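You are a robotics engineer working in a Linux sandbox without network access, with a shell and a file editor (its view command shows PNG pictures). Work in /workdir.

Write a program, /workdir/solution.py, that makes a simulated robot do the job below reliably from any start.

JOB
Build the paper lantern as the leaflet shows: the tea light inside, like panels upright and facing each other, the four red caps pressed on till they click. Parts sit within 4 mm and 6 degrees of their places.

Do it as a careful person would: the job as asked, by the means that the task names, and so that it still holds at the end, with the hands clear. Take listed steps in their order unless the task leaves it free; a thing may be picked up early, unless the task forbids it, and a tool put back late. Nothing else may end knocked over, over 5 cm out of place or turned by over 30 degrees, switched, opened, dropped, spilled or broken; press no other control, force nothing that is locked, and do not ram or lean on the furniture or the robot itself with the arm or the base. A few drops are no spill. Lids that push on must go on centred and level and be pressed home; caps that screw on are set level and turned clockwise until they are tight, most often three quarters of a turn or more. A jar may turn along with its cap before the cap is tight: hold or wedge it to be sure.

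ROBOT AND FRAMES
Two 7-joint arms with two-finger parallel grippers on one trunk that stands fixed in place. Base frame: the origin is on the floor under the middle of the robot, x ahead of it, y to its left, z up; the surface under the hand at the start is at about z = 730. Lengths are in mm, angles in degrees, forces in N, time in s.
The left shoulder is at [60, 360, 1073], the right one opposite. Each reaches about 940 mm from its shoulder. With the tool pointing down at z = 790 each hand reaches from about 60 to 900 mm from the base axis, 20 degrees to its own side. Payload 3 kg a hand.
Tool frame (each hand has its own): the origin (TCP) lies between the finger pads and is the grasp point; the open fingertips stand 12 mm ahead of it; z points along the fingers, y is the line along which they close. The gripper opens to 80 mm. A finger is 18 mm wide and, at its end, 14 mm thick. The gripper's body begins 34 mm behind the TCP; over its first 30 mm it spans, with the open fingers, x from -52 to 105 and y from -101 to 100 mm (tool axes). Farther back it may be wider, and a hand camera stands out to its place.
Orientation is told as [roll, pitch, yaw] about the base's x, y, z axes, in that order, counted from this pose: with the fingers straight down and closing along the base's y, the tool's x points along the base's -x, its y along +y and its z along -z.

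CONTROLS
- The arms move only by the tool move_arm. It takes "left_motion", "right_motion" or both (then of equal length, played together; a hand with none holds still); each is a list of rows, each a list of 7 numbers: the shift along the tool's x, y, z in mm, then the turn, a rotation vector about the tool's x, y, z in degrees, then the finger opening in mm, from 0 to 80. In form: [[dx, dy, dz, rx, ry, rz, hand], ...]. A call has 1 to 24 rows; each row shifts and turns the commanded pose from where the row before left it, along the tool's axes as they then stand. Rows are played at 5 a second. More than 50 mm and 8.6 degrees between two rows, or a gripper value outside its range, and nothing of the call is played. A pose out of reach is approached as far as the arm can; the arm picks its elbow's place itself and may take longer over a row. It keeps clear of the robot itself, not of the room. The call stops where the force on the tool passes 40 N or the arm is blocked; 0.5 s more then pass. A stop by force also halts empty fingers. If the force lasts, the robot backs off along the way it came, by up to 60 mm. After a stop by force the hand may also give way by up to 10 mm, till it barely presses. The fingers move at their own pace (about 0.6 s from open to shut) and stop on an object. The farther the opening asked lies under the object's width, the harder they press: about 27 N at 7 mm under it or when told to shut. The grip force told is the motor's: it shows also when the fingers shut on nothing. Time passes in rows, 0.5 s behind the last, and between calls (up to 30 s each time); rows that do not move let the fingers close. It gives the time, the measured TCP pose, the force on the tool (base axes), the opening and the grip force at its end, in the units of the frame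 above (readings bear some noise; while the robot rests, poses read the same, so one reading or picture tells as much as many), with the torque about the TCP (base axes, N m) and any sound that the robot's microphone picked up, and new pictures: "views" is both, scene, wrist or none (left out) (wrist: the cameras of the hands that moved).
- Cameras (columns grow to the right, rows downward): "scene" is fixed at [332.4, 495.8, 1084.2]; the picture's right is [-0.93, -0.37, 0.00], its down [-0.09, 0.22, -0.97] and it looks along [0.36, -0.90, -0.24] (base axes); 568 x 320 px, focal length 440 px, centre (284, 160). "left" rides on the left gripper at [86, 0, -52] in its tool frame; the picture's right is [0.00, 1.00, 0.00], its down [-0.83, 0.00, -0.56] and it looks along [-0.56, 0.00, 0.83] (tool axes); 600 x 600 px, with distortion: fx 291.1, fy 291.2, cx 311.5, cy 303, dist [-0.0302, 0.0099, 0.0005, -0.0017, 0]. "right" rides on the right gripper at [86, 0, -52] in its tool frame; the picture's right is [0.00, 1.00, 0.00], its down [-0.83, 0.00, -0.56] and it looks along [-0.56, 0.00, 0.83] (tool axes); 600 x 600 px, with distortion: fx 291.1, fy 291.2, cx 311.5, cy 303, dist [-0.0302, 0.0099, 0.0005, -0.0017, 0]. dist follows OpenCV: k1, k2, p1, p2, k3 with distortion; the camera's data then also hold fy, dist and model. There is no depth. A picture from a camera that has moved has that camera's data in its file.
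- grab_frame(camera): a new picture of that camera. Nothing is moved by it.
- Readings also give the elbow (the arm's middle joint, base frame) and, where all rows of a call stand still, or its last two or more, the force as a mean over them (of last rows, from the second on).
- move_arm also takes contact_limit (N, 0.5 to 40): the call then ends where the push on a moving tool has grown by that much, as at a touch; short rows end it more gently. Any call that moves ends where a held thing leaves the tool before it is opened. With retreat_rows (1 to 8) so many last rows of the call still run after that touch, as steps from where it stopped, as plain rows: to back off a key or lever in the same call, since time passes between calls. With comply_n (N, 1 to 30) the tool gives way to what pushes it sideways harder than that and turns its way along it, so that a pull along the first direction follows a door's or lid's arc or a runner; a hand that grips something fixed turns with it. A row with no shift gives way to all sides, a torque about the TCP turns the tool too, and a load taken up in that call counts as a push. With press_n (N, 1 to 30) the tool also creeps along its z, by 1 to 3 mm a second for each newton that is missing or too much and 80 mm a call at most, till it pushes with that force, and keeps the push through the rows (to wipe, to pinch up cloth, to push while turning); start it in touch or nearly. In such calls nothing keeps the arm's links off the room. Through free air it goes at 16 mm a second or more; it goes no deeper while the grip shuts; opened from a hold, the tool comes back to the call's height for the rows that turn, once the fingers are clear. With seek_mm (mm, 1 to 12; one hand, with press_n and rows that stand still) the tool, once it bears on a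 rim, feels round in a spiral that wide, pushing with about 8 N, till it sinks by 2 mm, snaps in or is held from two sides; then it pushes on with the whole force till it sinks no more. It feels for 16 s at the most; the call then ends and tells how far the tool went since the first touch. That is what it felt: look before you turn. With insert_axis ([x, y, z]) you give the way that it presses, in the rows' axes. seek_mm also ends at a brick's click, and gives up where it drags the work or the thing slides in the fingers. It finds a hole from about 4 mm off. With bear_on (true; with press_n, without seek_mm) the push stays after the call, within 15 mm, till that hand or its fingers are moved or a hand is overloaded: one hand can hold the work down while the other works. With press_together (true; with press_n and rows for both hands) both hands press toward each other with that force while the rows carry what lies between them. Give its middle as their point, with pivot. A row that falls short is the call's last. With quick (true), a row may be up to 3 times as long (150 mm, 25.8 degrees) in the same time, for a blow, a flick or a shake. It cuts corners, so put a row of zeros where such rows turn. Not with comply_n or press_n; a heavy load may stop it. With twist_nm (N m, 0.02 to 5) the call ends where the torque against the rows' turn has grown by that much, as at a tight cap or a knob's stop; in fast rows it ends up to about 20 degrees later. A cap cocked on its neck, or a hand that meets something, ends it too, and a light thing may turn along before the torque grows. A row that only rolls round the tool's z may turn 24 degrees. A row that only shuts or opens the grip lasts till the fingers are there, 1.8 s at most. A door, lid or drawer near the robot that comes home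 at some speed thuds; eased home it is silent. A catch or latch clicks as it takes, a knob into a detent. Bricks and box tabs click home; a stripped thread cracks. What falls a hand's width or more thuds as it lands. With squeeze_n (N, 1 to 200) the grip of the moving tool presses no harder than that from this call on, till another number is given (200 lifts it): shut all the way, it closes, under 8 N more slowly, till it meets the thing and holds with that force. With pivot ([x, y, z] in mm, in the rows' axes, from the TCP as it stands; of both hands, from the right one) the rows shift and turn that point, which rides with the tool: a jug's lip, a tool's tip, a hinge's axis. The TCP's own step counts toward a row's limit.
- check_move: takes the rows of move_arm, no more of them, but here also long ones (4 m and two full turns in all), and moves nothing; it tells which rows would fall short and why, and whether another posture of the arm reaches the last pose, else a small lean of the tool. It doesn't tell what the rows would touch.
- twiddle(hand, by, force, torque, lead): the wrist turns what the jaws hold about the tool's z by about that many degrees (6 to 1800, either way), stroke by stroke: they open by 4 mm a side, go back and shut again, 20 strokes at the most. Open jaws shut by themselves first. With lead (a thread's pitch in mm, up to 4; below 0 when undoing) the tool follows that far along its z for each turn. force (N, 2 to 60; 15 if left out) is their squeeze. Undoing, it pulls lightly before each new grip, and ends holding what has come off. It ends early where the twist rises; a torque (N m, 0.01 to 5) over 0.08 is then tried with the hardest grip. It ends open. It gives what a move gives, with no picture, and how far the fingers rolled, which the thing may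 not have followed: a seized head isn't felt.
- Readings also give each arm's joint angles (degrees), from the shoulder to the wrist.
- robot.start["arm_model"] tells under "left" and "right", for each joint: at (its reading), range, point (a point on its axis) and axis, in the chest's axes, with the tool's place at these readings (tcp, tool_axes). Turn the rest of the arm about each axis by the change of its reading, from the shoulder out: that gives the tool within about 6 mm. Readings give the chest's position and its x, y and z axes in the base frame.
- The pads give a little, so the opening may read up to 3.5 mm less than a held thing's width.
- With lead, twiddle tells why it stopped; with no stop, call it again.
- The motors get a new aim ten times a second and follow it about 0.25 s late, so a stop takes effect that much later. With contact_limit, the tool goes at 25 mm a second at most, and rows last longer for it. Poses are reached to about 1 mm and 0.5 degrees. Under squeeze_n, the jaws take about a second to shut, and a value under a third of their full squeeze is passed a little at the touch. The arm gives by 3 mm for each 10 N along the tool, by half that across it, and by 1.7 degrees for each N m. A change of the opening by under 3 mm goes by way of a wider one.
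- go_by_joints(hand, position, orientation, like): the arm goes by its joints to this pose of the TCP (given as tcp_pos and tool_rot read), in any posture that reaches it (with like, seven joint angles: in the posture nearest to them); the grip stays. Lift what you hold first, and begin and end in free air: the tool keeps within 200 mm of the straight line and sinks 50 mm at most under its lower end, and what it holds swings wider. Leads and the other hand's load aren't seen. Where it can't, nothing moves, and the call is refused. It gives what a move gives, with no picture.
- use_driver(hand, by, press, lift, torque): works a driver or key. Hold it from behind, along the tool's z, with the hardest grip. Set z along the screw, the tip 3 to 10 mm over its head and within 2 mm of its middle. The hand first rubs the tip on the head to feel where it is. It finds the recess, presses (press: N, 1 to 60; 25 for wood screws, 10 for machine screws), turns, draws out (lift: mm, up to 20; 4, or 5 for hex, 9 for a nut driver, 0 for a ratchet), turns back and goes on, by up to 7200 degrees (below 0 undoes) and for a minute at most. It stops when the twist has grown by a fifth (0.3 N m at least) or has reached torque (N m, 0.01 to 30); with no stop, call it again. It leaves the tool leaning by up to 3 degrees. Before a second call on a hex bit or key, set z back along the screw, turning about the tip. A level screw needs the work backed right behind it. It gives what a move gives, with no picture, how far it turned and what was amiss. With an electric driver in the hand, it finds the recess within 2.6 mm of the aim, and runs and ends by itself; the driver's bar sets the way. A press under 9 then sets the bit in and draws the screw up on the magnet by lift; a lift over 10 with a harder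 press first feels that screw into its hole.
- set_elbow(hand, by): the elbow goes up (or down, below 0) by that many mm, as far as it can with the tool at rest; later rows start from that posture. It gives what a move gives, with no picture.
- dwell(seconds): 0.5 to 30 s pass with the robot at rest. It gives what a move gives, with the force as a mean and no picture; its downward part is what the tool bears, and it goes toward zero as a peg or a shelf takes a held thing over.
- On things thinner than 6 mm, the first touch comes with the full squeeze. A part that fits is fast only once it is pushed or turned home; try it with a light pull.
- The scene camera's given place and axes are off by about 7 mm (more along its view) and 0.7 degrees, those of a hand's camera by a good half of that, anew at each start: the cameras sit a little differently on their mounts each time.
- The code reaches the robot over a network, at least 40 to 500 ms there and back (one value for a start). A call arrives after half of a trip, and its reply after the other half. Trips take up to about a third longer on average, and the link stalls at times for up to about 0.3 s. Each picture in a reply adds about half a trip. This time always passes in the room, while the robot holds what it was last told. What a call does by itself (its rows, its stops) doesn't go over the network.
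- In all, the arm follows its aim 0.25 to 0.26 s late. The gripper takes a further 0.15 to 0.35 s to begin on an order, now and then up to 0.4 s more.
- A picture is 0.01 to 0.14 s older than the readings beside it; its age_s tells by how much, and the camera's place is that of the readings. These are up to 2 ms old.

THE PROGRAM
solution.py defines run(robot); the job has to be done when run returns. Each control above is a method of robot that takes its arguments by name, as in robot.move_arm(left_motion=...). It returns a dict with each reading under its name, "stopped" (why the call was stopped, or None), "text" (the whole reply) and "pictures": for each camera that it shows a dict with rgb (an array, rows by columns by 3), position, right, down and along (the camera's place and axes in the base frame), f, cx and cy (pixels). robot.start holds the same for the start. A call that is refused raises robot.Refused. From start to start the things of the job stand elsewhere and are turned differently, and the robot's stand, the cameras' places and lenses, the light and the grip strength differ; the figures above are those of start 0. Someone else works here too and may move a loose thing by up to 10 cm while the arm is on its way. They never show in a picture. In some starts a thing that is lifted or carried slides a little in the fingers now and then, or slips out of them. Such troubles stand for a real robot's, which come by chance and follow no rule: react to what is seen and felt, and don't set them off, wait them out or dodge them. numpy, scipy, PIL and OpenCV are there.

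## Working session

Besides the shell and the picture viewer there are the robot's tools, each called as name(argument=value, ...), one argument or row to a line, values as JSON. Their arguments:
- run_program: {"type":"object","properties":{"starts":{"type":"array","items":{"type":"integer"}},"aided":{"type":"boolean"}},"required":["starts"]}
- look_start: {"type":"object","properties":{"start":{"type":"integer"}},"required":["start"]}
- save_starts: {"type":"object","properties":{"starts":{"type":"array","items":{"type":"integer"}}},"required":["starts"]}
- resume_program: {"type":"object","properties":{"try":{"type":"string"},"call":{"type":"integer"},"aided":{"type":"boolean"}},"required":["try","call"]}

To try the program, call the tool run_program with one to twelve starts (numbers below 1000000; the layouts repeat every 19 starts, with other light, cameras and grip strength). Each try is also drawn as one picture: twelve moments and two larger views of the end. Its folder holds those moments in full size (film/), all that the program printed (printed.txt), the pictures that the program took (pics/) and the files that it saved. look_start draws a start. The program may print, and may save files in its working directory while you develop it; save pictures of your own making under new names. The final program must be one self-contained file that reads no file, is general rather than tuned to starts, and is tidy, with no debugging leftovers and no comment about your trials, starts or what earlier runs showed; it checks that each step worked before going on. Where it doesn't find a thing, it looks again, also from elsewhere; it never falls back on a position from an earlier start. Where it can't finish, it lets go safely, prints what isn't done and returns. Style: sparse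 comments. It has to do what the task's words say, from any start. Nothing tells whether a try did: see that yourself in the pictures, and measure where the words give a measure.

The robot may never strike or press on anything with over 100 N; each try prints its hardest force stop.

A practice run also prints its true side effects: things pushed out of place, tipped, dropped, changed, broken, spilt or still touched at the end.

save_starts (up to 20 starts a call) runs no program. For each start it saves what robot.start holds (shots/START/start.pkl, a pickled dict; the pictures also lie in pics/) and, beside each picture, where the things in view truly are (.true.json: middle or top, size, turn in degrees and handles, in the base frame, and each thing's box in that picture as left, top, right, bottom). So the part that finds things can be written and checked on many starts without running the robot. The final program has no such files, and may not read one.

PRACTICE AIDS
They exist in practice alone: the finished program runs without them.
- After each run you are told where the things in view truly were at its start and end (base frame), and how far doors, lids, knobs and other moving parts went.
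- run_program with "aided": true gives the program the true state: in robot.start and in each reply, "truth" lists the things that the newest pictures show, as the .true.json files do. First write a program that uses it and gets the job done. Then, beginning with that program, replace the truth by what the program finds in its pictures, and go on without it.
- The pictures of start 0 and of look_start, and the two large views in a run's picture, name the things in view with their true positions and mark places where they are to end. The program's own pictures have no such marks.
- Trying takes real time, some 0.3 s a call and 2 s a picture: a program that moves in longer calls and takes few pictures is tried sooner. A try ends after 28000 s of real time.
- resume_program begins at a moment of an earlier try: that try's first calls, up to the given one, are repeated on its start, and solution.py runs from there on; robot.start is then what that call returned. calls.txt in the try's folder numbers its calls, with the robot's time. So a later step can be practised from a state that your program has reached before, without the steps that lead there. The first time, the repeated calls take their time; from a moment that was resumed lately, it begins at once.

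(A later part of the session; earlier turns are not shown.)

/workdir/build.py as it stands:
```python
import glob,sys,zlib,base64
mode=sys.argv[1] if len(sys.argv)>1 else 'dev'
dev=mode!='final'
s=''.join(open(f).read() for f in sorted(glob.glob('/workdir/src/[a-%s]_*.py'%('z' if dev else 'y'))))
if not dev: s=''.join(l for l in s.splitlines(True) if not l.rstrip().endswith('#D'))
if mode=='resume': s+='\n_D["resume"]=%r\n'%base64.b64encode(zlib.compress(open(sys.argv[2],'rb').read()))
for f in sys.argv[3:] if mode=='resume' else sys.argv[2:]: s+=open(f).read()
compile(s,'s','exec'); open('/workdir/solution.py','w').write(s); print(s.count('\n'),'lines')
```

```bash
cd /workdir && cut -c1-200 runs/032_start33/log.txt | head -60; grep -n "TROUBLE\|leant\|DRAG\|SHOVE" runs/032_start33/log.txt | cut -c1-200; python3 build.py resume runs/029_start39/check_0386.pkl
```

```text
297 530s search post (709.0 -94.1 749.2) (-1.0 -0.0 -0.0) 0.67 [[0.67 90] [0.67 90] [0.67 90] [0.67 90] [0.67 90]]
297 530s cover 0.69
297 530s way 46 7 10 16
300 543s DRAG post right 80 (709.0 -96.2 774.1 -29.2 -0.1 90.0) (649.0 -96.2 774.1 -29.2 -0.1 90.0)
303 551s   reply: stopped in row 12 (right hand): the force on the tool changed by as much as was asked; the commanded pose now lies on the row's line, as far along as the tool got
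303 551s dragged (-9.7 -30.9 -2.5 0.2 -0.2 0.1) [-2.10 1.10 4.00]
314 570s search post (692.5 -85.2 749.0) (-1.0 -0.0 -0.0) 0.68 [[0.68 90] [0.68 90] [0.68 90] [0.68 90] [0.68 90]]
314 570s cover 0.89
314 570s way 39 8 26 16
315 570s PICK cap right 0.54 (589.2 -116.9 753.8 0.7 -0.9 17.0) 30.40 (558.8 -218.7 753.6 0.0 -0.0 15.0)
319 585s refit cap (-0.1 0.0 0.1 -0.0 0.1 -0.0) 0.95
321 586s refit cap (-0.0 -0.0 -0.0 -0.0 -0.0 0.0) 0.79
327 593s gripped 17.00 [-0.20 -0.60 -0.20]
331 598s base seen 0.00 0
331 598s hold cap (0.0 0.5 0.5 0.0 0.1 0.0) 0.64 0.64 16.50
332 599s aligned (0.5 -0.4 2.2 0.0 -0.1 0.0) [-0.50 0.30 0.40]
333 602s sunk (0.4 -0.4 -0.4 0.0 -0.2 0.0) [-0.90 -1.10 4.70]
336 605s refit cap (0.4 -0.9 0.2 0.1 -0.1 0.0) 0.94
336 605s LEFT cap (0.1 -0.9 0.2 0.1 -0.1 0.0) True
336 605s way 57 8 26 16
337 605s PICK cap right 0.52 (551.3 -94.9 753.9 0.3 -0.2 35.5) 30.40 (558.8 -298.7 753.6 -0.0 -0.0 -0.0)
340 613s refit cap (-0.2 -0.1 0.0 0.0 0.1 -0.1) 0.96
342 614s refit cap (-0.0 -0.2 0.1 -0.0 -0.0 0.1) 0.93
346 619s gripped 17.20 [0.70 0.50 0.90]
350 624s base seen 0.00 0
350 624s hold cap (-0.0 0.3 0.1 0.0 -0.1 0.0) 0.65 0.65 17.20
351 626s aligned (-0.8 -0.7 3.0 0.0 -0.1 0.0) [0.00 -0.20 -0.70]
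352 628s sunk (-0.5 -0.8 0.1 0.1 -0.2 0.0) [-1.00 -1.00 5.10]
355 632s refit cap (-0.6 -1.0 -0.2 -0.2 0.0 0.0) 0.91
355 632s LEFT cap (-0.6 -1.0 -0.2 -0.2 0.0 0.0) True
355 632s way 37 8 26 16
358 642s DRAG post right 80 (692.4 -85.0 771.0 -0.5 -0.3 90.0) (622.4 -95.0 771.0 -0.5 -0.3 96.0)
361 649s   reply: stopped in row 6 (right hand): the force on the tool changed by as much as was asked; the commanded pose now lies on the row's line, as far along as the tool got
361 649s dragged (-0.7 -58.5 -0.1 -0.2 -0.1 5.9) [-1.50 -0.20 1.80]
371 662s search post (683.6 -85.4 749.0) (-1.0 -0.0 -0.0) 0.75 [[0.75 90] [0.75 90] [0.75 90] [0.75 90] [0.75 90]]
371 662s cover 0.88
371 662s way 32 7 20 16
374 674s DRAG post right 80 (683.5 -85.3 771.0 -0.2 -0.2 90.1) (623.5 -95.3 771.0 -0.2 -0.3 96.1)
377 680s   reply: stopped in row 4 (right hand): the force on the tool changed by as much as was asked; the commanded pose now lies on the row's line, as far along as the tool got
377 680s dragged (-6.1 -57.4 -0.4 -0.2 -0.0 6.0) [-0.30 -0.80 0.20]
387 693s search post (679.0 -85.2 749.1) (-1.0 -0.0 -0.0) 0.73 [[0.73 90] [0.73 90] [0.73 90] [0.73 90] [0.73 90]]
387 693s cover 0.90
387 693s way 25 7 21 16
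391 706s DRAG post right 0 (726.9 -82.1 771.3 -0.2 -0.3 90.1) (666.3 -87.1 771.3 -0.1 -0.4 96.1)
394 712s   reply: stopped in row 5 (right hand): the force on the tool changed by as much as was asked; the commanded pose now lies on the row's line, as far along as the tool got
394 712s dragged (1.9 -52.0 0.5 0.3 -0.0 5.9) [-1.10 0.30 1.40]
404 724s search post (672.0 -84.7 749.0) (-1.0 -0.0 -0.0) 0.72 [[0.72 90] [0.72 90] [0.72 90] [0.70 90] [0.63 90]]
404 724s cover 0.86
404 724s way 31 6 25 16
409 741s DRAG post left 80 (671.9 -81.9 771.0 0.5 -0.4 -90.0) (621.6 -91.9 771.0 0.5 -0.3 -84.0)
412 749s   reply: stopped in row 10 (left hand): the force on the tool changed by as much as was asked; the commanded pose now lies on the row's line, as far along as the tool got
412 749s dragged (7.9 26.7 -0.3 0.2 0.2 6.1) [-0.10 1.00 1.30]
425 772s search post (652.5 -89.5 748.8) (-1.0 0.0 -0.0) 0.74 [[0.74 90] [0.74 90] [0.74 90] [0.74 90] [0.74 90]]
425 772s cover 0.80
426 772s PICK post right 141.25 (617.5 -89.4 753.8 -0.3 -0.1 -0.2) 33 (533.8 -343.7 753.6 -0.0 -0.0 -90.0)
429 784s refit post (-0.0 0.1 0.1 0.2 -0.3 0.1) 0.85
431 786s refit post (0.0 0.0 -0.3 -0.0 0.8 -0.0) 0.83
437 792s gripped 19.40 [1.10 0.10 -0.40]
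442 800s base seen 0.00 0
442 800s hold post (-0.3 -0.0 -0.1 -0.1 0.5 -0.2) 0.78 0.78 19.40
4:300 543s DRAG post right 80 (709.0 -96.2 774.1 -29.2 -0.1 90.0) (649.0 -96.2 774.1 -29.2 -0.1 90.0)
32:358 642s DRAG post right 80 (692.4 -85.0 771.0 -0.5 -0.3 90.0) (622.4 -95.0 771.0 -0.5 -0.3 96.0)
38:374 674s DRAG post right 80 (683.5 -85.3 771.0 -0.2 -0.2 90.1) (623.5 -95.3 771.0 -0.2 -0.3 96.1)
44:391 706s DRAG post right 0 (726.9 -82.1 771.3 -0.2 -0.3 90.1) (666.3 -87.1 771.3 -0.1 -0.4 96.1)
50:409 741s DRAG post left 80 (671.9 -81.9 771.0 0.5 -0.4 -90.0) (621.6 -91.9 771.0 0.5 -0.3 -84.0)
129:664 1141s TROUBLE the top frame slipped out of the fingers
2294 lines
```

```bash
cd /workdir && cat tmp/rep.py; python3 tmp/rep.py runs/032_start33 359 362 287 | cut -c1-400; python3 tmp/rep.py runs/032_start33 375 378 287 | cut -c1-400; sed -n 120,150p runs/032_start33/log.txt | cut -c1-200
```

```text
import pickle,sys,numpy as np
def load(d):
    f=open(d+'/replies.pkl','rb'); out=[]
    while True:
        try: out.append(pickle.load(f))
        except EOFError: return out
if __name__=='__main__':
    d,a,b=sys.argv[1],int(sys.argv[2]),int(sys.argv[3])
    for i,(n,kw,r) in enumerate(load(d),int(sys.argv[4]) if len(sys.argv)>4 else 0):
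        if a<=i<=b and n=='move_arm':
            s='right' if 'right_motion' in kw else 'left'
            print(i,s[0],*[f"{k[:7]}={v}" for k,v in kw.items() if 'motion' not in k and 'axis' not in k], len(kw[s+'_motion']), r.get(s+'_tcp_pos'), r.get(s+'_tool_rot'), r.get(s+'_wrist_force'), r.get(s+'_finger_gap'), (r.get('stopped') or '')[:14], r.get('heard') or '')
359 r contact=3 7 [692.4, -87.2, 774.3] [-0.2, 0.5, 90.1] [-0.3, -0.7, 0.5] 79.6  
360 r press_n=5 12 [692.8, -87.2, 771.2] [0.0, 0.3, 90.1] [-0.8, -0.1, 5.1] 80.1  
361 r press_n=5 contact=8 22 [680.5, -88.2, 771.3] [-0.1, 0.4, 90.1] [-1.5, -0.2, 1.8] 79.7 stopped in row 
362 r 5 [682.2, -88.3, 811.2] [-0.3, 0.4, 90.1] [-0.3, 0.1, 0.2] 79.7  
375 r contact=3 7 [684.8, -83.2, 773.8] [-0.3, 0.2, 90.1] [0.9, -0.3, 0.6] 79.7  
376 r press_n=5 12 [685.1, -82.9, 771.4] [0.0, 0.2, 90.2] [-1.2, -1.4, 6.2] 79.7  
377 r press_n=5 contact=8 19 [679.9, -83.1, 771.6] [-0.1, 0.2, 90.1] [-0.3, -0.8, 0.2] 79.7 stopped in row 
378 r 5 [680.2, -83.3, 811.5] [-0.3, 0.2, 90.1] [-0.1, 0.0, 0.9] 79.9  
641 1105s aligned (-0.2 -0.2 113.3 0.1 -0.2 -0.0) [0.60 -0.10 -1.00]
642 1108s sunk (0.3 -0.4 92.6 0.1 -0.2 -0.0) [-0.80 0.30 0.50]
644 1114s sunk (1.1 -0.4 0.5 0.1 -0.1 -0.0) [2.60 -0.20 5.00]
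649 1123s refit wave panel (0.2 1.0 -0.4 -0.4 0.0 0.1) 0.86
649 1123s LEFT wave panel (0.2 0.6 -0.4 -0.4 0.0 0.1) True
650 1123s PICK top frame right 2.82 (620.6 -439.2 754.6 0.1 0.1 -90.1) 39 (704.2 -231.9 878.6 -0.0 -0.0 -0.0)
654 1130s refit top frame (0.7 0.1 -0.0 -0.1 0.1 0.0) 0.83
656 1132s refit top frame (0.3 0.5 0.2 0.3 -0.1 0.1) 0.81
663 1139s gripped 25.20 [0.10 0.70 1.40]
664 1141s TROUBLE the top frame slipped out of the fingers
673 1151s search top frame (672.2 -438.3 754.3) (0.0 -0.0 1.0) 0.81 [[0.81 180] [0.81 180] [0.81 180] [0.81 180] [0.81 180]]
673 1151s cover 0.76
674 1151s PICK top frame right 2.85 (619.2 -438.2 754.4 0.2 0.1 -90.1) 39 (704.2 -231.9 878.6 -0.0 -0.0 -0.0)
678 1160s refit top frame (0.6 0.2 0.1 -0.2 0.0 0.0) 0.86
680 1162s refit top frame (-0.0 0.1 0.2 0.1 -0.2 0.0) 0.84
686 1168s gripped 25.20 [0.70 -0.30 -0.20]
690 1174s base seen 0.28 8
690 1174s hold top frame (-0.9 0.3 0.4 -0.0 -0.2 -0.1) 0.73 0.73 25.20
696 1180s aligned (0.0 -0.3 20.0 0.4 -0.0 0.1) [0.50 -0.80 -0.70]
697 1183s sunk (0.2 -1.1 0.0 -0.1 -0.0 0.1) [-0.80 0.00 0.70]
698 1185s sunk (0.3 -1.2 -0.1 -0.1 -0.0 0.1) [-1.20 -0.80 4.40]
701 1189s refit top frame (0.9 0.0 -0.1 0.0 0.0 0.1) 0.79
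701 1189s LEFT top frame (0.0 -0.9 -0.1 0.0 -0.0 0.1) True
702 1189s PICK cap right 1.87 (714.1 -345.1 753.8 -0.1 -1.2 51.3) 30.40 (650.8 -231.0 897.6 0.0 -0.0 15.0)
705 1192s refit cap (0.2 0.3 0.1 0.1 0.2 0.1) 0.82
707 1193s refit cap (-0.1 -0.1 0.2 0.0 0.1 0.0) 0.75
712 1199s gripped 16.90 [0.00 -0.20 0.30]
716 1204s base seen 0.12 3
716 1204s hold cap (0.0 0.1 1.2 0.0 0.1 0.0) 0.77 0.77 16.90
724 1210s aligned (0.5 0.2 11.4 -0.1 0.0 -0.0) [0.40 -0.10 0.20]
725 1213s   reply: heard: snap
```

resume_program(
  try="029_start39",
  call=386,
)

```text
start 39: the program ran to its end; ended at 3939 s after 1486 calls; force stops 0; side effects: none; picture: runs/033_start39/film.png
truly, at the start (base frame, mm): battery tea light middle [518.0, -354.0, 757.0], turned 106.0 degrees; lantern post middle [597.0, -35.0, 813.0], turned -90.0 degrees; lantern post middle [649.0, -35.0, 813.0], turned -90.0 degrees; lantern post middle [701.0, -35.0, 813.0], turned -90.0 degrees; lantern post middle [753.0, -35.0, 813.0], turned -90.0 degrees; red blossom paper panel middle [581.0, 85.0, 793.0], turned -90.0 degrees; red blossom paper panel middle [697.0, 85.0, 793.0], turned -90.0 degrees; blue wave paper panel middle [639.0, 85.0, 793.0], turned -90.0 degrees; blue wave paper panel middle [755.0, 85.0, 793.0], turned -90.0 degrees; lantern top frame middle [675.0, -440.0, 755.0], turned -90.0 degrees; red lantern cap middle [577.0, -223.0, 748.0], turned 44.0 degrees; red lantern cap middle [443.0, -156.0, 739.0], turned 17.0 degrees; red lantern cap middle [597.0, -168.0, 748.0], turned -22.0 degrees; red lantern cap middle [594.0, -349.0, 748.0], turned 144.0 degrees; lantern base middle [705.0, -180.0, 755.0], turned -90.0 degrees; lantern board middle [772.0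, -180.0, 744.0], turned -90.0 degrees
truly, at the end (base frame, mm): battery tea light middle [704.0, -180.0, 783.0], turned 127.0 degrees; lantern post middle [653.0, -128.0, 819.0], turned 0.0 degrees; lantern post middle [757.0, -128.0, 819.0], turned -90.0 degrees; lantern post middle [653.0, -232.0, 819.0], turned -90.0 degrees; lantern post middle [757.0, -232.0, 819.0], turned -90.0 degrees; red blossom paper panel middle [653.0, -180.0, 819.0], turned -91.0 degrees; red blossom paper panel middle [700.0, 134.0, 759.0], turned -90.0 degrees; blue wave paper panel middle [580.0, 84.0, 793.0], turned -90.0 degrees; blue wave paper panel middle [758.0, 86.0, 793.0], turned -90.0 degrees; lantern top frame middle [675.0, -440.0, 755.0], turned -90.0 degrees; red lantern cap middle [577.0, -223.0, 748.0], turned 44.0 degrees; red lantern cap middle [443.0, -156.0, 739.0], turned 17.0 degrees; red lantern cap middle [597.0, -168.0, 748.0], turned -22.0 degrees; red lantern cap middle [594.0, -349.0, 748.0], turned 144.0 degrees
Not finished: the step took too many moves
undone ['the blossom panels', 'the wave panels', 'the top frame', 'the caps']
```

```bash
cd /workdir; cut -c1-170 runs/033_start39/log.txt | grep -v "cover\|base seen" | head -90; python3 tmp/rep.py runs/033_start39 386 470 386 | cut -c1-200 | head -50
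```

```text
395 700s search blossom panel (700.2 75.5 760.0) (1.0 0.0 0.2) 0.80 [[0.80 102] [0.80 102] [0.80 102] [0.80 102] [0.80 102]]
395 700s top 0.91 0.02
395 700s way 36 17 2 0
402 721s DRAG blossom panel left 70.00 (720.6 75.7 778.5 -0.6 -11.6 -180.0) (720.6 155.7 778.5 -0.6 -11.6 -180.0)
405 728s   reply: stopped in row 4 (left hand): the force on the tool changed by as much as was asked; the commanded pose now lies on the row's line, as far along as the 
405 728s dragged (-0.4 72.9 1.6 0.1 -0.2 0.1) [-0.30 0.30 1.20]
409 738s untwist right [-126.70 61.30 127.80 147.70 -44.20 83.40 28.20]
412 742s   reply: right hand out of reach, approached as far as the arm can: row 1
423 767s search blossom panel (700.4 75.7 759.7) (1.0 0.0 0.2) 0.83 [[0.83 100] [0.83 81] [0.83 80] [0.83 80] [0.83 80]]
423 767s top 0.92 0.02
433 786s search wave panel (758.8 84.8 793.3) (0.1 -0.0 1.0) 0.76 [[0.76 174] [0.76 6] [0.44 165] [0.44 15] [0.42 166]]
433 786s top 0.74 0.35
433 786s way 17 17 1 0
439 804s DRAG blossom panel left 70.00 (672.4 75.9 772.0 -0.9 20.1 -0.2) (672.4 155.9 772.0 -0.9 20.1 -0.2)
442 812s   reply: stopped in row 6 (left hand): the force on the tool changed by as much as was asked; the commanded pose now lies on the row's line, as far along as the 
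442 812s dragged (-0.4 -63.1 5.1 -0.2 0.2 -0.0) [-0.70 0.40 0.80]
454 834s search blossom panel (700.4 78.0 760.0) (1.0 -0.0 0.2) 0.71 [[0.71 104] [0.71 76] [0.70 104] [0.69 104] [0.69 77]]
454 834s top 0.92 0.01
464 854s search wave panel (757.8 84.6 793.6) (0.1 -0.0 1.0) 0.78 [[0.78 176] [0.78 4] [0.46 164] [0.45 16] [0.34 22]]
464 854s top 0.76 0.34
465 854s PICK wave panel right 3.61 (641.5 85.0 840.2 0.0 2.2 89.8) 17 (580.1 84.6 840.1 0.0 0.0 90.0)
468 868s refit wave panel (-0.1 0.0 -0.2 -0.0 -0.1 0.7) 0.59
476 880s gripped 3.70 [1.40 -0.30 -0.80]
485 892s hold wave panel (-1.3 -0.1 -0.4 0.1 0.0 0.0) 0.83 0.83 3.70
492 900s aligned (0.2 0.4 15.2 0.1 -0.1 0.1) [-0.40 0.10 0.70]
493 903s sunk (0.9 0.0 14.9 0.1 -0.1 0.1) [0.40 -0.10 5.70]
500 914s hold wave panel (-0.3 -0.0 14.4 0.3 -0.1 -0.1) 0.57 0.79 3.00
502 917s aligned (0.2 -0.2 14.6 -0.3 -0.3 0.4) [0.40 -0.20 -0.20]
503 920s sunk (0.4 -1.3 0.6 -0.4 -0.1 0.4) [0.10 -0.10 6.20]
508 928s refit wave panel (-0.7 0.3 -0.2 -0.1 -0.0 0.8) 0.67
508 928s LEFT wave panel (-0.7 0.3 -0.2 -0.1 -0.0 0.8) True
508 928s way 20 17 13 0
515 946s DRAG blossom panel left 70.00 (701.9 78.0 776.8 -0.2 -29.2 -180.2) (701.9 158.0 776.8 -0.2 -29.2 -180.2)
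518 953s   reply: stopped in row 6 (left hand): the force on the tool changed by as much as was asked; the commanded pose now lies on the row's line, as far along as the 
518 953s dragged (0.2 67.5 0.5 0.2 -0.0 0.0) [-0.30 -0.30 1.60]
522 964s untwist right [-139.50 49.70 135.70 148.90 -33.70 74.40 18.60]
525 968s   reply: right hand out of reach, approached as far as the arm can: row 1
535 987s search blossom panel (700.6 79.8 759.9) (1.0 0.0 0.2) 0.79 [[0.79 101] [0.79 79] [0.78 101] [0.78 101] [0.78 101]]
535 987s top 0.91 0.02
545 1010s search wave panel (758.4 84.7 793.3) (0.1 -0.0 1.0) 0.72 [[0.72 175] [0.72 5] [0.37 169] [0.35 11] [0.32 170]]
545 1010s top 0.73 0.32
545 1010s way 26 16 8 0
551 1029s DRAG blossom panel left 70.00 (692.2 79.9 774.5 -0.5 4.5 -0.1) (692.2 159.9 774.5 -0.5 4.5 -0.1)
554 1035s   reply: stopped in row 4 (left hand): the force on the tool changed by as much as was asked; the commanded pose now lies on the row's line, as far along as the
554 1035s dragged (-1.7 -78.4 0.4 -0.3 -0.4 -0.0) [-0.40 -0.40 0.50]
566 1057s search blossom panel (700.6 80.0 759.9) (1.0 0.0 0.2) 0.81 [[0.81 100] [0.81 100] [0.81 100] [0.81 80] [0.81 80]]
566 1057s top 0.91 0.02
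576 1080s search wave panel (758.5 84.7 793.5) (0.1 -0.0 1.0) 0.74 [[0.74 174] [0.74 6] [0.43 172] [0.43 8] [0.37 171]]
576 1080s top 0.74 0.32
576 1080s way 54 16 8 0
583 1102s DRAG blossom panel left 0 (651.4 120.1 764.9 -0.5 -10.2 -180.0) (651.4 200.1 764.9 -0.5 -10.2 -180.0)
586 1109s   reply: stopped in row 3 (left hand): the force on the tool changed by as much as was asked; the commanded pose now lies on the row's line, as far along as the
586 1109s dragged (-1.0 77.9 -3.3 0.4 -0.4 -0.1) [-0.80 -0.40 1.40]
590 1119s untwist right [-139.00 50.30 135.30 149.20 -34.40 74.60 19.30]
593 1123s   reply: right hand out of reach, approached as far as the arm can: row 1
603 1143s search blossom panel (700.5 80.1 760.4) (-1.0 -0.0 -0.2) 0.86 [[0.86 101] [0.86 101] [0.86 101] [0.86 101] [0.86 79]]
603 1143s top 0.02 0.91
613 1165s search wave panel (757.9 84.7 793.5) (0.1 -0.0 1.0) 0.74 [[0.74 175] [0.74 5] [0.36 175] [0.36 160] [0.36 20]]
613 1165s top 0.73 0.33
613 1165s way 17 16 6 0
620 1187s DRAG blossom panel left 70.00 (679.5 80.3 772.4 -0.7 -26.5 -180.0) (679.5 160.3 772.4 -0.7 -26.5 -180.0)
623 1194s   reply: stopped in row 5 (left hand): the force on the tool changed by as much as was asked; the commanded pose now lies on the row's line, as far along as the
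623 1194s dragged (-0.7 72.6 2.6 0.1 -0.1 0.1) [-1.60 -0.70 0.00]
636 1220s search blossom panel (698.6 85.9 761.5) (-0.9 -0.0 -0.3) 0.73 [[0.73 110] [0.73 110] [0.73 70] [0.73 70] [0.72 110]]
636 1220s top 0.02 0.91
646 1240s search wave panel (758.0 84.9 793.5) (0.1 -0.0 1.0) 0.73 [[0.73 176] [0.73 4] [0.47 166] [0.47 14] [0.34 12]]
646 1240s top 0.75 0.32
646 1240s way 33 16 29 0
652 1260s DRAG blossom panel left 70.00 (716.2 86.1 782.6 -0.5 -19.7 0.0) (716.2 166.1 782.6 -0.5 -19.7 0.0)
655 1271s dragged (1.8 -0.9 5.5 0.4 0.2 -0.1) [-1.90 -2.90 5.90]
665 1285s search blossom panel (693.9 90.6 753.4) (1.0 0.0 0.2) 0.39 [[0.39 102] [0.39 78] [0.38 73] [0.37 107] [0.36 94]]
668 1298s untwist right [-140.30 48.80 136.20 149.20 -33.20 73.30 17.70]
671 1301s   reply: right hand out of reach, approached as far as the arm can: row 1
687 1325s search blossom panel (700.2 88.7 760.1) (-1.0 0.0 -0.2) 0.88 [[0.88 100] [0.88 100] [0.88 100] [0.88 100] [0.88 100]]
687 1325s search blossom panel (695.0 76.8 788.3) (-1.0 0.0 -0.2) 0.54 [[0.54 102] [0.54 78] [0.50 96] [0.50 84] [0.44 109]]
687 1325s search blossom panel (686.5 71.8 788.6) (0.8 -0.3 0.5) 0.43 [[0.43 57] [0.42 122] [0.33 137] [0.33 127] [0.33 43]]
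687 1325s search blossom panel (700.2 88.7 760.1) (1.0 -0.0 0.2) 0.88 [[0.88 100] [0.88 100] [0.88 80] [0.88 80] [0.54 97]]
696 1356s search blossom panel (700.9 89.0 759.2) (-1.0 -0.0 -0.2) 0.84 [[0.84 100] [0.84 100] [0.84 100] [0.84 100] [0.84 100]]
696 1356s top 0.02 0.91
696 1356s way 21 16 15 0
699 1367s untwist left [-138.60 50.10 134.50 149.10 -34.50 74.30 19.20]
702 1371s   reply: left hand out of reach, approached as far as the arm can: row 1
707 1384s DRAG blossom panel left 70.00 (651.7 89.0 764.7 -0.4 -10.0 -180.0) (651.7 169.0 764.7 -0.4 -10.0 -180.0)
710 1391s   reply: stopped in row 3 (left hand): the force on the tool changed by as much as was asked; the commanded pose now lies on the row's line, as far along as the
710 1391s dragged (0.3 77.1 -3.5 0.2 -0.0 -0.1) [-0.40 -0.30 -0.10]
723 1416s search blossom panel (700.7 88.8 760.6) (-1.0 -0.0 -0.2) 0.81 [[0.81 101] [0.81 101] [0.81 101] [0.81 79] [0.81 79]]
723 1416s top 0.02 0.91
733 1438s search wave panel (757.8 85.0 793.4) (0.1 0.0 1.0) 0.72 [[0.72 175] [0.72 5] [0.39 166] [0.39 14] [0.32 168]]
733 1438s top 0.74 0.33
733 1438s way 49 16 15 0
388 r 2 [694.6, 84.2, 913.6] [0.3, 14.8, -59.8] [0.3, 0.2, -0.5] 80.0  
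391 r 20 [673.1, 34.2, 905.6] [-0.1, 0.1, 59.8] [0.5, -0.3, 0.4] 80.0  
394 r 19 [698.0, 75.7, 877.7] [0.1, 14.9, 165.4] [-0.3, -0.1, 0.8] 80.0  
397 r 24 [471.3, -318.5, 1073.1] [-2.6, -1.9, 35.8] [0.1, -0.6, -0.7] 80.0  
398 r 6 [407.3, -428.3, 1075.0] [0.0, 0.2, -0.1] [-0.4, 0.3, 0.0] 80.0  
401 l 24 [720.1, 77.2, 1068.1] [0.5, 11.4, 179.7] [-1.9, -0.1, 0.9] 69.9  
402 l 9 [719.9, 75.4, 803.4] [0.6, 11.5, 179.9] [0.3, 0.3, 0.1] 69.9  
403 l contact=3 7 [720.3, 76.3, 780.9] [0.6, 11.5, 180.0] [0.7, -0.4, -0.7] 69.9  
404 l press_n=5 12 [721.0, 76.2, 777.6] [0.2, 11.5, -180.0] [-1.5, 0.9, 4.8] 70.0  
405 l press_n=5 contact=8 24 [720.5, 82.7, 777.7] [0.5, 11.4, 180.0] [-0.3, 0.3, 1.2] 69.7 stopped in row 
406 l 5 [721.0, 81.2, 817.2] [0.6, 11.5, 180.0] [0.6, -0.5, -0.2] 69.7  
408 l 24 [512.6, 314.9, 1075.1] [3.4, -2.1, -59.8] [0.4, -1.1, -0.6] 69.7  
409 l 9 [410.1, 430.4, 1074.3] [0.4, -0.2, 0.0] [0.7, 0.0, 0.5] 69.7  
411 r 5 [561.0, -429.7, 1073.8] [-0.1, 0.3, 0.0] [-0.2, -0.8, 1.0] 80.0  
415 r 20 [673.0, 40.1, 908.7] [-0.4, -0.2, 60.0] [0.2, -0.2, 0.5] 80.0  
418 r 18 [697.6, 81.1, 876.4] [0.2, 14.7, 165.1] [-0.3, -0.7, 0.0] 80.0  
421 r 24 [697.3, 90.3, 914.2] [8.0, -0.5, 10.1] [0.2, -0.6, 0.2] 80.0  
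422 r 11 [695.3, 93.8, 913.6] [0.0, 15.4, -59.9] [-0.2, -0.2, 0.3] 80.0  
425 r 13 [701.2, 100.5, 897.0] [-0.3, -15.2, -14.9] [0.9, -0.2, 0.6] 80.0  
428 r 12 [676.7, 3.8, 894.6] [0.1, -30.0, 44.7] [0.8, -0.3, -0.4] 80.0  
431 r 24 [753.4, 83.3, 911.9] [0.3, 14.8, -164.4] [0.4, 0.6, 1.4] 80.0  
432 r 1 [753.7, 83.4, 911.3] [0.2, 14.8, -164.6] [-1.1, -0.2, -0.8] 80.0  
435 r 24 [520.5, -259.3, 1072.7] [-3.7, -3.4, 65.2] [0.3, 0.6, -1.1] 80.0  
436 r 10 [408.8, -428.3, 1073.0] [0.0, 0.0, 0.0] [-0.6, 0.1, -1.1] 80.0  
439 l 21 [671.8, 70.4, 798.1] [-1.3, 20.2, -0.4] [-0.2, 0.5, 0.0] 69.7  
440 l contact=3 7 [670.8, 78.7, 774.0] [-0.8, 20.2, -0.3] [0.1, -1.2, -0.1] 69.7  
441 l press_n=5 12 [671.3, 78.0, 768.7] [-0.3, 20.2, 0.1] [-2.7, 1.2, 7.0] 69.8  
442 l press_n=5 contact=8 24 [671.0, 92.7, 768.1] [-0.8, 20.3, -0.3] [-0.7, 0.4, 0.8] 69.6 stopped in row 
443 l 5 [672.3, 91.4, 808.1] [-0.8, 20.2, -0.3] [-0.3, 0.2, -0.2] 69.7  
445 l 20 [410.5, 429.4, 1072.3] [0.2, 0.0, -0.1] [0.0, -0.6, -0.6] 69.7  
447 r 21 [673.9, 48.8, 905.9] [-0.1, 0.0, 60.2] [0.2, 0.4, -1.0] 80.0  
450 r 18 [697.0, 91.0, 875.2] [0.0, 15.0, 165.0] [-0.8, -0.6, -0.7] 80.0  
453 r 14 [720.4, 9.7, 889.1] [0.0, -15.0, 105.1] [0.1, 0.1, 0.1] 80.0  
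456 r 15 [711.5, 58.8, 897.0] [0.3, -14.7, 29.8] [-0.2, -1.3, -0.6] 80.0  
459 r 13 [684.4, 128.9, 919.8] [-0.4, -15.1, -30.0] [-0.2, 0.3, 0.4] 80.0  
462 r 24 [741.5, 91.4, 921.1] [-8.5, 11.6, 149.2] [0.0, 0.0, 0.4] 80.0  
463 r 9 [756.0, 82.3, 911.8] [-0.2, 15.2, -164.9] [0.0, -0.6, 0.4] 80.0  
467 r 13 [678.5, 62.4, 890.0] [0.4, -15.0, 149.8] [0.0, 0.6, 0.8] 80.0  
470 r 13 [642.4, 85.5, 901.3] [2.4, 0.0, 90.4] [-1.0, 0.2, 0.0] 43.9  
```

View /workdir/runs/033_start39/film.png

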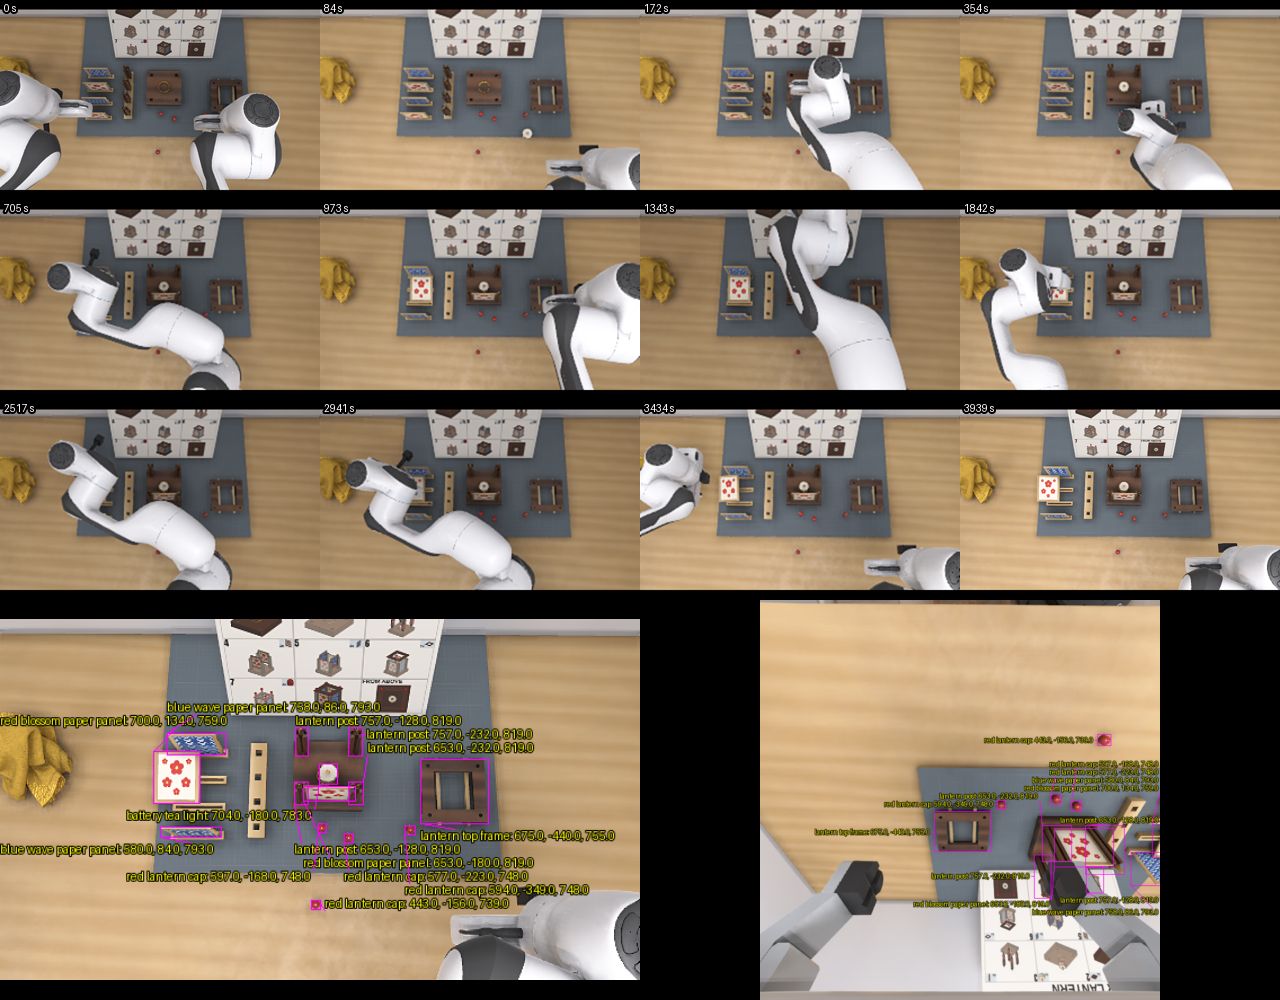

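```bash
cd /workdir && grep "DRAG\|dragged\|SHOVE\|TROUBLE\|leant" runs/033_start39/log.txt | cut -c1-150 | sed -n 17,80p | grep -A1 DRAG | grep dragged | awk '{print $1,$4,$5,$6,$10,$11,$12}' | tr '\n' ';'; cat tmp/ed.py; cat tmp/dev.py | head -60; cat tmp/t23.py
```

```text
743 (-2.2 78.0 1.5 [0.10 -0.30 1.10];780 (1.6 78.3 6.3 [1.30 1.50 0.40];813 (-0.5 3.0 1.9 [-2.00 -1.40 6.00];872 (-0.1 -78.2 -0.6 [0.50 -0.30 1.10];904 (-2.7 67.6 1.8 [-2.10 1.20 0.70];940 (1.5 -0.6 3.5 [-2.90 -3.70 2.90];985 (4.5 -72.0 -2.6 [0.00 0.40 0.80];1017 (0.6 66.0 3.3 [-0.10 0.60 -0.40];1052 (0.9 75.5 -3.1 [-6.70 1.80 7.20];1082 (-1.1 -77.6 1.0 [-0.60 -0.40 0.80];1114 (1.6 81.5 5.7 [-0.60 0.70 0.60];1151 (-3.0 1.1 7.9 [0.20 -1.70 4.90];1196 (-1.0 76.2 -0.8 [0.00 0.30 -0.20];1229 (1.3 68.3 3.1 [0.80 0.70 1.30];1266 (-1.2 79.7 2.9 [0.00 -0.10 0.40];1299 (1.7 65.1 8.3 [0.20 1.30 -0.10];1325 (0.2 -77.4 -2.4 [-0.60 0.30 -0.40];1357 (-1.7 75.1 1.2 [-0.50 -0.60 1.50];1392 (-0.1 72.9 -1.3 [-1.20 -0.70 0.60];1422 (0.2 -64.7 1.8 [-0.40 -0.10 1.20];1456 (-0.1 67.4 5.4 [-0.40 0.00 0.80];1486 (3.2 -20.1 5.7 [-0.70 0.20 1.50];1532 (-0.1 -75.0 -1.4 [0.20 0.70 -0.10];1562 (1.0 -69.6 8.8 [-0.30 0.80 0.20];1598 (-72.7 -0.6 2.2 [-0.60 -1.10 0.80];1615 (-76.4 -0.0 1.8 [0.30 0.30 -0.40];1632 (-22.4 -13.4 38.7 [-0.50 -0.50 0.20];1704 (-77.5 -2.4 21.9 [-0.50 0.80 1.30];1735 (-22.4 -4.3 25.8 [0.40 -1.60 1.30];1769 (-27.4 -4.9 31.4 [-0.10 -0.10 1.20];1802 (-74.6 -2.8 25.3 [-1.30 -1.40 3.50];1833 (21.9 -59.3 26.8 [0.10 -0.30 0.70];def sub(f,a,b):
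    s=open('/workdir/src/'+f).read(); assert s.count(a)==1,(f,a[:60],s.count(a)); open('/workdir/src/'+f,'w').write(s.replace(a,b))
def between(f,a,b,new):
    s=open('/workdir/src/'+f).read(); assert s.count(a)==1,(f,a,s.count(a)); i=s.index(a); j=s.index(b,i+len(a)) if b else len(s)
    open('/workdir/src/'+f,'w').write(s[:i]+new+s[j:])
import sys,glob,pickle,json,time
src=''.join(open(f).read() for f in sorted(glob.glob('/workdir/src/[a-y]_*.py')))
exec(compile(src,'sol','exec'),globals())
np.set_printoptions(precision=2,suppress=True,linewidth=160)
MOUNT={}
def toolpose(st,h):
    T=at(*st[h+'_tcp_pos']); T[:3,:3]=Rotation.from_euler('xyz',st[h+'_tool_rot'],degrees=True).as_matrix()@np.diag([-1.,1,-1]); return T
def oldview(f,off=np.eye(4),blocks=()):
    d=pickle.load(open(f,'rb')); h,p=list(d['pictures'].items())[0]
    if 'state' in d:
        tool=toolpose(d['state'],h); gap=d['state'][h+'_finger_gap']
    else:
        tool=camera_pose(p)@inv(at(86.9,0,-52.1)@ry(-34.2)@rz(90)); gap=80
    v=View(p,off,np.zeros(2),moved(tool,finger_boxes(gap)+PALM)+list(blocks)); v.tool=tool; v.truth=d.get('truth'); return v
def draw(view,items,half=None,sc=2,label='',size=None):
    im=view.rgb[:,:,::-1].astype(np.uint8); UV=[]
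    for sh,T in items:
        UV.append(view.project(carry(T,sh.points[outline(sh,T,view)])))
    A=np.vstack(UV) if sum(map(len,UV)) else np.array([[0,0],[599,599]])
    c=(A.min(0)+A.max(0))/2
    if half is None: half=(A.max(0)-A.min(0)).max()/2+15
    if size: sc=size/(2*half)
    n=size or int(2*half*sc)
    M=np.array([[-sc,0,n/2+sc*c[0]],[0,-sc,n/2+sc*c[1]]])
    im=cv2.warpAffine(im,M,(n,n),flags=cv2.INTER_CUBIC); im=(255*(im/255.)**.75).astype(np.uint8)
    for uv in UV:
        for q in uv@M[:,:2].T+M[:,2]: cv2.circle(im,(int(q[0]*16),int(q[1]*16)),14,(0,255,0),-1,cv2.LINE_AA,4)
    cv2.putText(im,label,(3,14),0,.45,(0,255,255),1)
    return im
def sheet(ims,cols,out='/workdir/tmp/a.png'):
    H=max(i.shape[0] for i in ims);W=max(i.shape[1] for i in ims)
    ims=[np.pad(i,((0,H-i.shape[0]),(0,W-i.shape[1]),(0,0))) for i in ims]
    while len(ims)%cols: ims.append(ims[0]*0)
    cv2.imwrite(out,np.vstack([np.hstack(ims[i:i+cols]) for i in range(0,len(ims),cols)]))
def six(T): return np.r_[T[:3,3],turn_of(T)]
sys.path.insert(0,'/workdir/tmp')
from rep import load as load_replies
import os
def note(*a): pass
def show(*a): pass
def checkpoint(*a): pass
def run_state(d,call=None):
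    fs=sorted(glob.glob(d+'/check_*.pkl'))
    if call is not None: fs=[f for f in fs if int(f[-8:-4])<=call] or fs[:1]
    return pickle.load(open(fs[-1],'rb'))
_z=open('/workdir/src/z_dev.py').read()
exec(_z[_z.index('def restore'):_z.index('class _Tap')])
def run_job(d,call=None): return restore(run_state(d,call),None)
def run_view(d,call,job,R=None,off=0):
    R=R or load_replies(d); n,kw,r=R[call-off]; side=kw['camera']; p=dict(r['pictures'][side])
    fs=sorted((f for f in glob.glob(f'{d}/pics/*.png') if '/000_' not in f),key=lambda f:int(f.split('/')[-1].split('_')[0]))
    total=sum(x[0]=='grab_frame' for x in R)
    p['rgb']=cv2.imread(fs[len(fs)-total+sum(x[0]=='grab_frame' for x in R[:call-off])])[:,:,::-1]
    arm=getattr(job,side); tool=camera_pose(p)@inv(arm.mount)
    gap=next(x[2][side+'_finger_gap'] for x in R[call-off::-1] if side+'_finger_gap' in x[2])
    v=View(p,arm.offset,arm.tint,moved(tool,PALM+finger_boxes(float(np.clip(gap,0,80))))); v.tool=tool; return v
def fk(R,side,joints):
    m=R[0][2]['arm_model'][side]; c=np.array(R[0][2]['chest position']); T=np.eye(4); P=[];A=[]
    for a0,a,p,ax in zip(m['at'],joints,m['point'],m['axis']):
        p=np.array(p)+c; P.append(carry(T,p)); A.append(T[:3,:3]@ax)
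exec(open('/workdir/tmp/dev.py').read())
def note(*a):
    if a[0] in('way',): print('   ',*[np.round(x,1) if not isinstance(x,(str,list)) else x for x in a])
def offline(job):
    job.ready=lambda arm:None; job.park=lambda *a:None
    return job
def plan_drag(job,part):
    solids,(target,askew,there)=job.solids(part),job.aim(part)
    holds=[Hold(arm,o,T) for o,T in fingerholds(part) for arm in (job.right,job.left) if not job.tried(T[:3,3],heading(T[:3,0])) and arm.reaches(T,0) and all(arm.room(raised(T,h),solids,o,enough=2)>1.5 for h in (2,20,45,70,100))]
    if there: return 'there'
    if not holds: return 'no hold'
    legs=job.way_out(part,target,askew,holds[::1+len(holds)//30])
    return legs[0] if legs else 'no way'
def rollout(job,part,verbose=True):
    for k in range(12):
        solids=job.solids(part)
        if part.kind!='panel' and any(plan_move(job.right,part,s,solids,ANY_COST) for s in job.rests(part,(90,-90))+job.rests(part)): return 'grippable',k
        t=time.time(); leg=plan_drag(job,part)
        if isinstance(leg,str):
            others=[p for p in job.parts if p.name==part.name and p is not part and p.seat is None]
            if leg=='there' or not others: return leg,k
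            o=max(others,key=lambda p:p.middle[0]); seats=job.free_seats(o); seats.remove(min(seats,key=lambda s:norm(s.pose[:3,3]-part.middle)))
            o.seat=seats[0]; o.pose=seats[0].pose; continue
        job.shoved.append((leg[0].tool[:3,3],heading(leg[0].tool[:3,0])))
        swept=[s for M in leg[1][:21] for s in moved(M,part.solids())]
        for cap in job.in_the_way(swept,4):
            if cap.kind=='cap': cap.pose=job.rests(cap,avoiding=swept)[0].pose
        hold,ms=leg; level=np.abs(part.pose[2,:3]).max()>0.998
        ms=ms[:21 if level else 9]; part.pose=ms[-1]@part.pose
        pts=carry(part.pose,part.shape.corners)
        if not level and clearance(part.solids(),solids[2:])>2.5 or level:
            up=np.abs(part.pose[2,:3]).argmax(); n=part.pose[:3,up]*np.sign(part.pose[2,up]); m=part.middle
            part.pose=at(*m)@spin(np.degrees(np.cross(n,UP)))@at(*-m)@part.pose
            pts=carry(part.pose,part.shape.corners)
            if clearance(part.solids(),solids[2:])>1: part.pose=raised(part.pose,job.floor(pts).max()-pts[:,2].min())
        if verbose: print('  ',hold.arm.side,hold.opening,round(tool_lean(hold.tool)),len(ms),carry(inv(job.board),part.middle).round(),round(heading(part.pose[:3,2])),'%.1fs'%(time.time()-t))
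    return 'long',k
if __name__=='__main__':
  for d,call,pose in (('029_start33',126,None),('029_start33',287,None),('029_start36',330,None),('029_start36',600,None),('029_start31',440,None),('029_start39',386,None),('029_start28',0,None)):
    if not call: continue
    job=offline(run_job('runs/'+d,call))
    part=next(p for p in job.parts if p.seat is None and p.fallen)
    if call==310: part.pose=at(0,-38)@run_job('runs/'+d,386).parts[job.parts.index(part)].pose
    print(d,call,part.name,carry(inv(job.board),part.middle).round(),round(heading(part.pose[:3,2])))
    print('  =>',rollout(job,part))
```

```bash
cd /workdir && awk '$1>=1500' runs/033_start39/log.txt | grep -v "cover\|base seen\| top \|wave panel (\|reply\| way " | cut -c1-150 | head -50
```

```text
1514 3165s search blossom panel (700.3 121.2 760.5) (-1.0 0.0 -0.2) 0.81 [[0.81 100] [0.81 100] [0.81 100] [0.81 80] [0.81 80]]
1514 3165s search blossom panel (691.2 93.3 799.2) (-1.0 0.1 -0.3) 0.45 [[0.45 106] [0.45 74] [0.43 119] [0.43 106] [0.43 61]]
1514 3165s search blossom panel (660.5 93.4 803.7) (0.6 -0.2 0.8) 0.31 [[0.33 90] [0.32 105] [0.32 75] [0.31 144] [0.31 90]]
1523 3192s search blossom panel (700.6 120.6 759.1) (1.0 0.0 0.2) 0.72 [[0.72 100] [0.72 100] [0.72 100] [0.72 80] [0.72 80]]
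1529 3210s DRAG blossom panel left 70.00 (692.4 120.4 773.8 0.5 4.9 0.2) (692.4 200.4 773.8 0.5 4.9 0.2)
1532 3217s dragged (-0.1 -75.0 -1.4 0.3 -0.3 0.7) [0.20 0.70 -0.10]
1545 3242s search blossom panel (700.5 120.7 759.5) (-1.0 -0.0 -0.2) 0.82 [[0.82 101] [0.82 101] [0.82 101] [0.82 101] [0.82 101]]
1559 3273s DRAG blossom panel left 0 (645.3 160.6 765.5 0.1 4.4 0.1) (645.3 240.6 765.5 0.1 4.4 0.1)
1562 3280s dragged (1.0 -69.6 8.8 0.2 -0.2 0.3) [-0.30 0.80 0.20]
1563 3281s untwist left [-112.10 -58.30 123.30 104.50 59.70 58.40 -16.80]
1576 3303s search blossom panel (698.2 125.3 762.4) (-0.9 0.0 -0.4) 0.60 [[0.60 111] [0.60 69] [0.49 111] [0.48 69] [0.46 113]]
1595 3352s DRAG blossom panel left 80 (693.7 165.2 776.0 0.4 -20.6 -90.8) (693.7 245.2 776.0 0.4 -20.6 -90.8)
1598 3359s dragged (-72.7 -0.6 2.2 0.4 -0.2 0.1) [-0.60 -1.10 0.80]
1608 3372s search blossom panel (699.1 127.0 760.6) (1.0 0.0 0.3) 0.70 [[0.70 108] [0.70 72] [0.68 108] [0.68 108] [0.68 108]]
1612 3385s DRAG blossom panel left 0 (649.5 167.0 759.5 -0.1 -17.5 -89.9) (649.5 247.0 759.5 -0.1 -17.5 -89.9)
1615 3392s dragged (-76.4 -0.0 1.8 -0.3 -0.1 0.2) [0.30 0.30 -0.40]
1625 3406s search blossom panel (700.3 129.7 760.2) (1.0 0.0 0.3) 0.73 [[0.73 106] [0.73 106] [0.73 106] [0.73 106] [0.73 106]]
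1629 3418s DRAG blossom panel left 0 (740.6 171.5 786.4 0.1 -16.1 -87.8) (740.6 251.5 786.4 0.1 -16.1 -87.8)
1632 3428s dragged (-22.4 -13.4 38.7 0.1 -0.1 -0.1) [-0.50 -0.50 0.20]
1643 3446s search blossom panel (701.5 130.1 753.0) (1.0 0.1 0.1) 0.37 [[0.37 81] [0.36 99] [0.33 85] [0.32 95] [0.31 103]]
1661 3478s search blossom panel (700.8 131.0 761.6) (1.0 0.0 0.1) 0.81 [[0.81 98] [0.81 98] [0.81 98] [0.81 82] [0.81 82]]
1661 3478s search blossom panel (708.9 140.0 752.7) (-0.0 -0.9 0.4) 0.54 [[0.54 69] [0.53 111] [0.53 95] [0.53 85] [0.52 110]]
1661 3478s search blossom panel (694.4 97.1 810.3) (-0.2 -0.0 1.0) 0.38 [[0.47 122] [0.47 58] [0.40 80] [0.39 100] [0.38 170]]
1661 3478s search blossom panel (637.0 -418.8 802.3) (0.3 0.1 1.0) 0.21 [[0.21 16] [0.20 164] [0.17 104] [0.17 77]]
1661 3478s search blossom panel (688.8 54.2 865.8) (-0.8 0.2 -0.5) 0.35 [[0.37 131] [0.37 49] [0.35 121] [0.33 117] [0.33 63]]
1663 3500s untwist left [-138.50 49.40 134.90 148.60 -33.90 74.40 19.00]
1676 3522s search blossom panel (700.2 132.0 761.4) (1.0 0.0 0.1) 0.63 [[0.63 98] [0.63 97] [0.63 97] [0.63 97] [0.63 97]]
1685 3537s search blossom panel (700.3 131.9 762.1) (1.0 0.1 0.1) 0.68 [[0.68 98] [0.68 82] [0.68 82] [0.66 97] [0.59 83]]
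1701 3575s DRAG blossom panel left 80 (697.7 174.0 765.2 -14.7 -8.2 -88.1) (697.7 254.0 765.2 -14.7 -8.2 -88.1)
1704 3581s dragged (-77.5 -2.4 21.9 0.1 0.1 -0.1) [-0.50 0.80 1.30]
1715 3599s search blossom panel (700.1 131.5 762.0) (1.0 0.0 0.1) 0.67 [[0.67 98] [0.67 98] [0.67 98] [0.67 98] [0.67 98]]
1732 3639s DRAG blossom panel left 80 (698.1 154.6 769.8 -15.7 -8.1 -88.7) (698.1 234.6 769.8 -15.7 -8.1 -88.7)
1735 3649s dragged (-22.4 -4.3 25.8 0.5 -0.3 -0.7) [0.40 -1.60 1.30]
1746 3667s search blossom panel (700.6 132.7 760.5) (1.0 0.1 0.1) 0.64 [[0.64 83] [0.63 97] [0.47 93] [0.47 87] [0.39 104]]
1751 3680s untwist right [-113.40 -56.40 133.40 80.10 49.10 48.00 -20.70]
1766 3714s DRAG blossom panel left 0 (744.9 177.6 769.0 -15.1 -7.6 -87.7) (744.9 257.6 769.0 -15.1 -7.6 -87.7)
1769 3724s dragged (-27.4 -4.9 31.4 -0.2 -0.4 -0.2) [-0.10 -0.10 1.20]
1779 3738s search blossom panel (701.2 133.2 759.3) (-1.0 -0.0 -0.0) 0.57 [[0.57 91] [0.57 89] [0.54 89] [0.53 92] [0.53 91]]
1781 3746s untwist right [-138.30 50.40 134.10 149.20 -35.10 74.30 19.40]
1799 3783s DRAG blossom panel left 0 (652.3 174.0 759.3 -17.8 -1.9 -88.3) (652.3 254.0 759.3 -17.8 -1.9 -88.3)
1802 3790s dragged (-74.6 -2.8 25.3 -0.0 0.1 -0.0) [-1.30 -1.40 3.50]
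1813 3807s search blossom panel (700.4 134.2 761.9) (-1.0 -0.1 -0.1) 0.63 [[0.63 98] [0.63 97] [0.63 97] [0.63 83] [0.63 83]]
1830 3847s DRAG blossom panel left 0 (650.3 173.3 758.4 -15.6 -7.9 2.8) (654.6 258.3 758.4 -16.3 -6.2 -3.2)
1833 3855s dragged (21.9 -59.3 26.8 -0.7 -1.6 -5.4) [0.10 -0.30 0.70]
1843 3868s search blossom panel (700.3 133.4 760.3) (1.0 0.1 0.1) 0.67 [[0.67 98] [0.67 82] [0.63 98] [0.63 82] [0.50 92]]
1846 3879s untwist right [-136.10 51.50 132.40 148.70 -36.70 75.00 20.30]
1865 3920s DRAG blossom panel left 70.00 (698.1 137.0 773.7 -14.8 -9.0 -177.0) (698.5 217.2 773.7 -15.6 -7.4 -183.0)
1868 3929s dragged (-15.4 42.4 22.5 -0.0 1.3 -2.2) [-1.30 -1.70 2.30]
1872 3939s end; cpu 428.75
```

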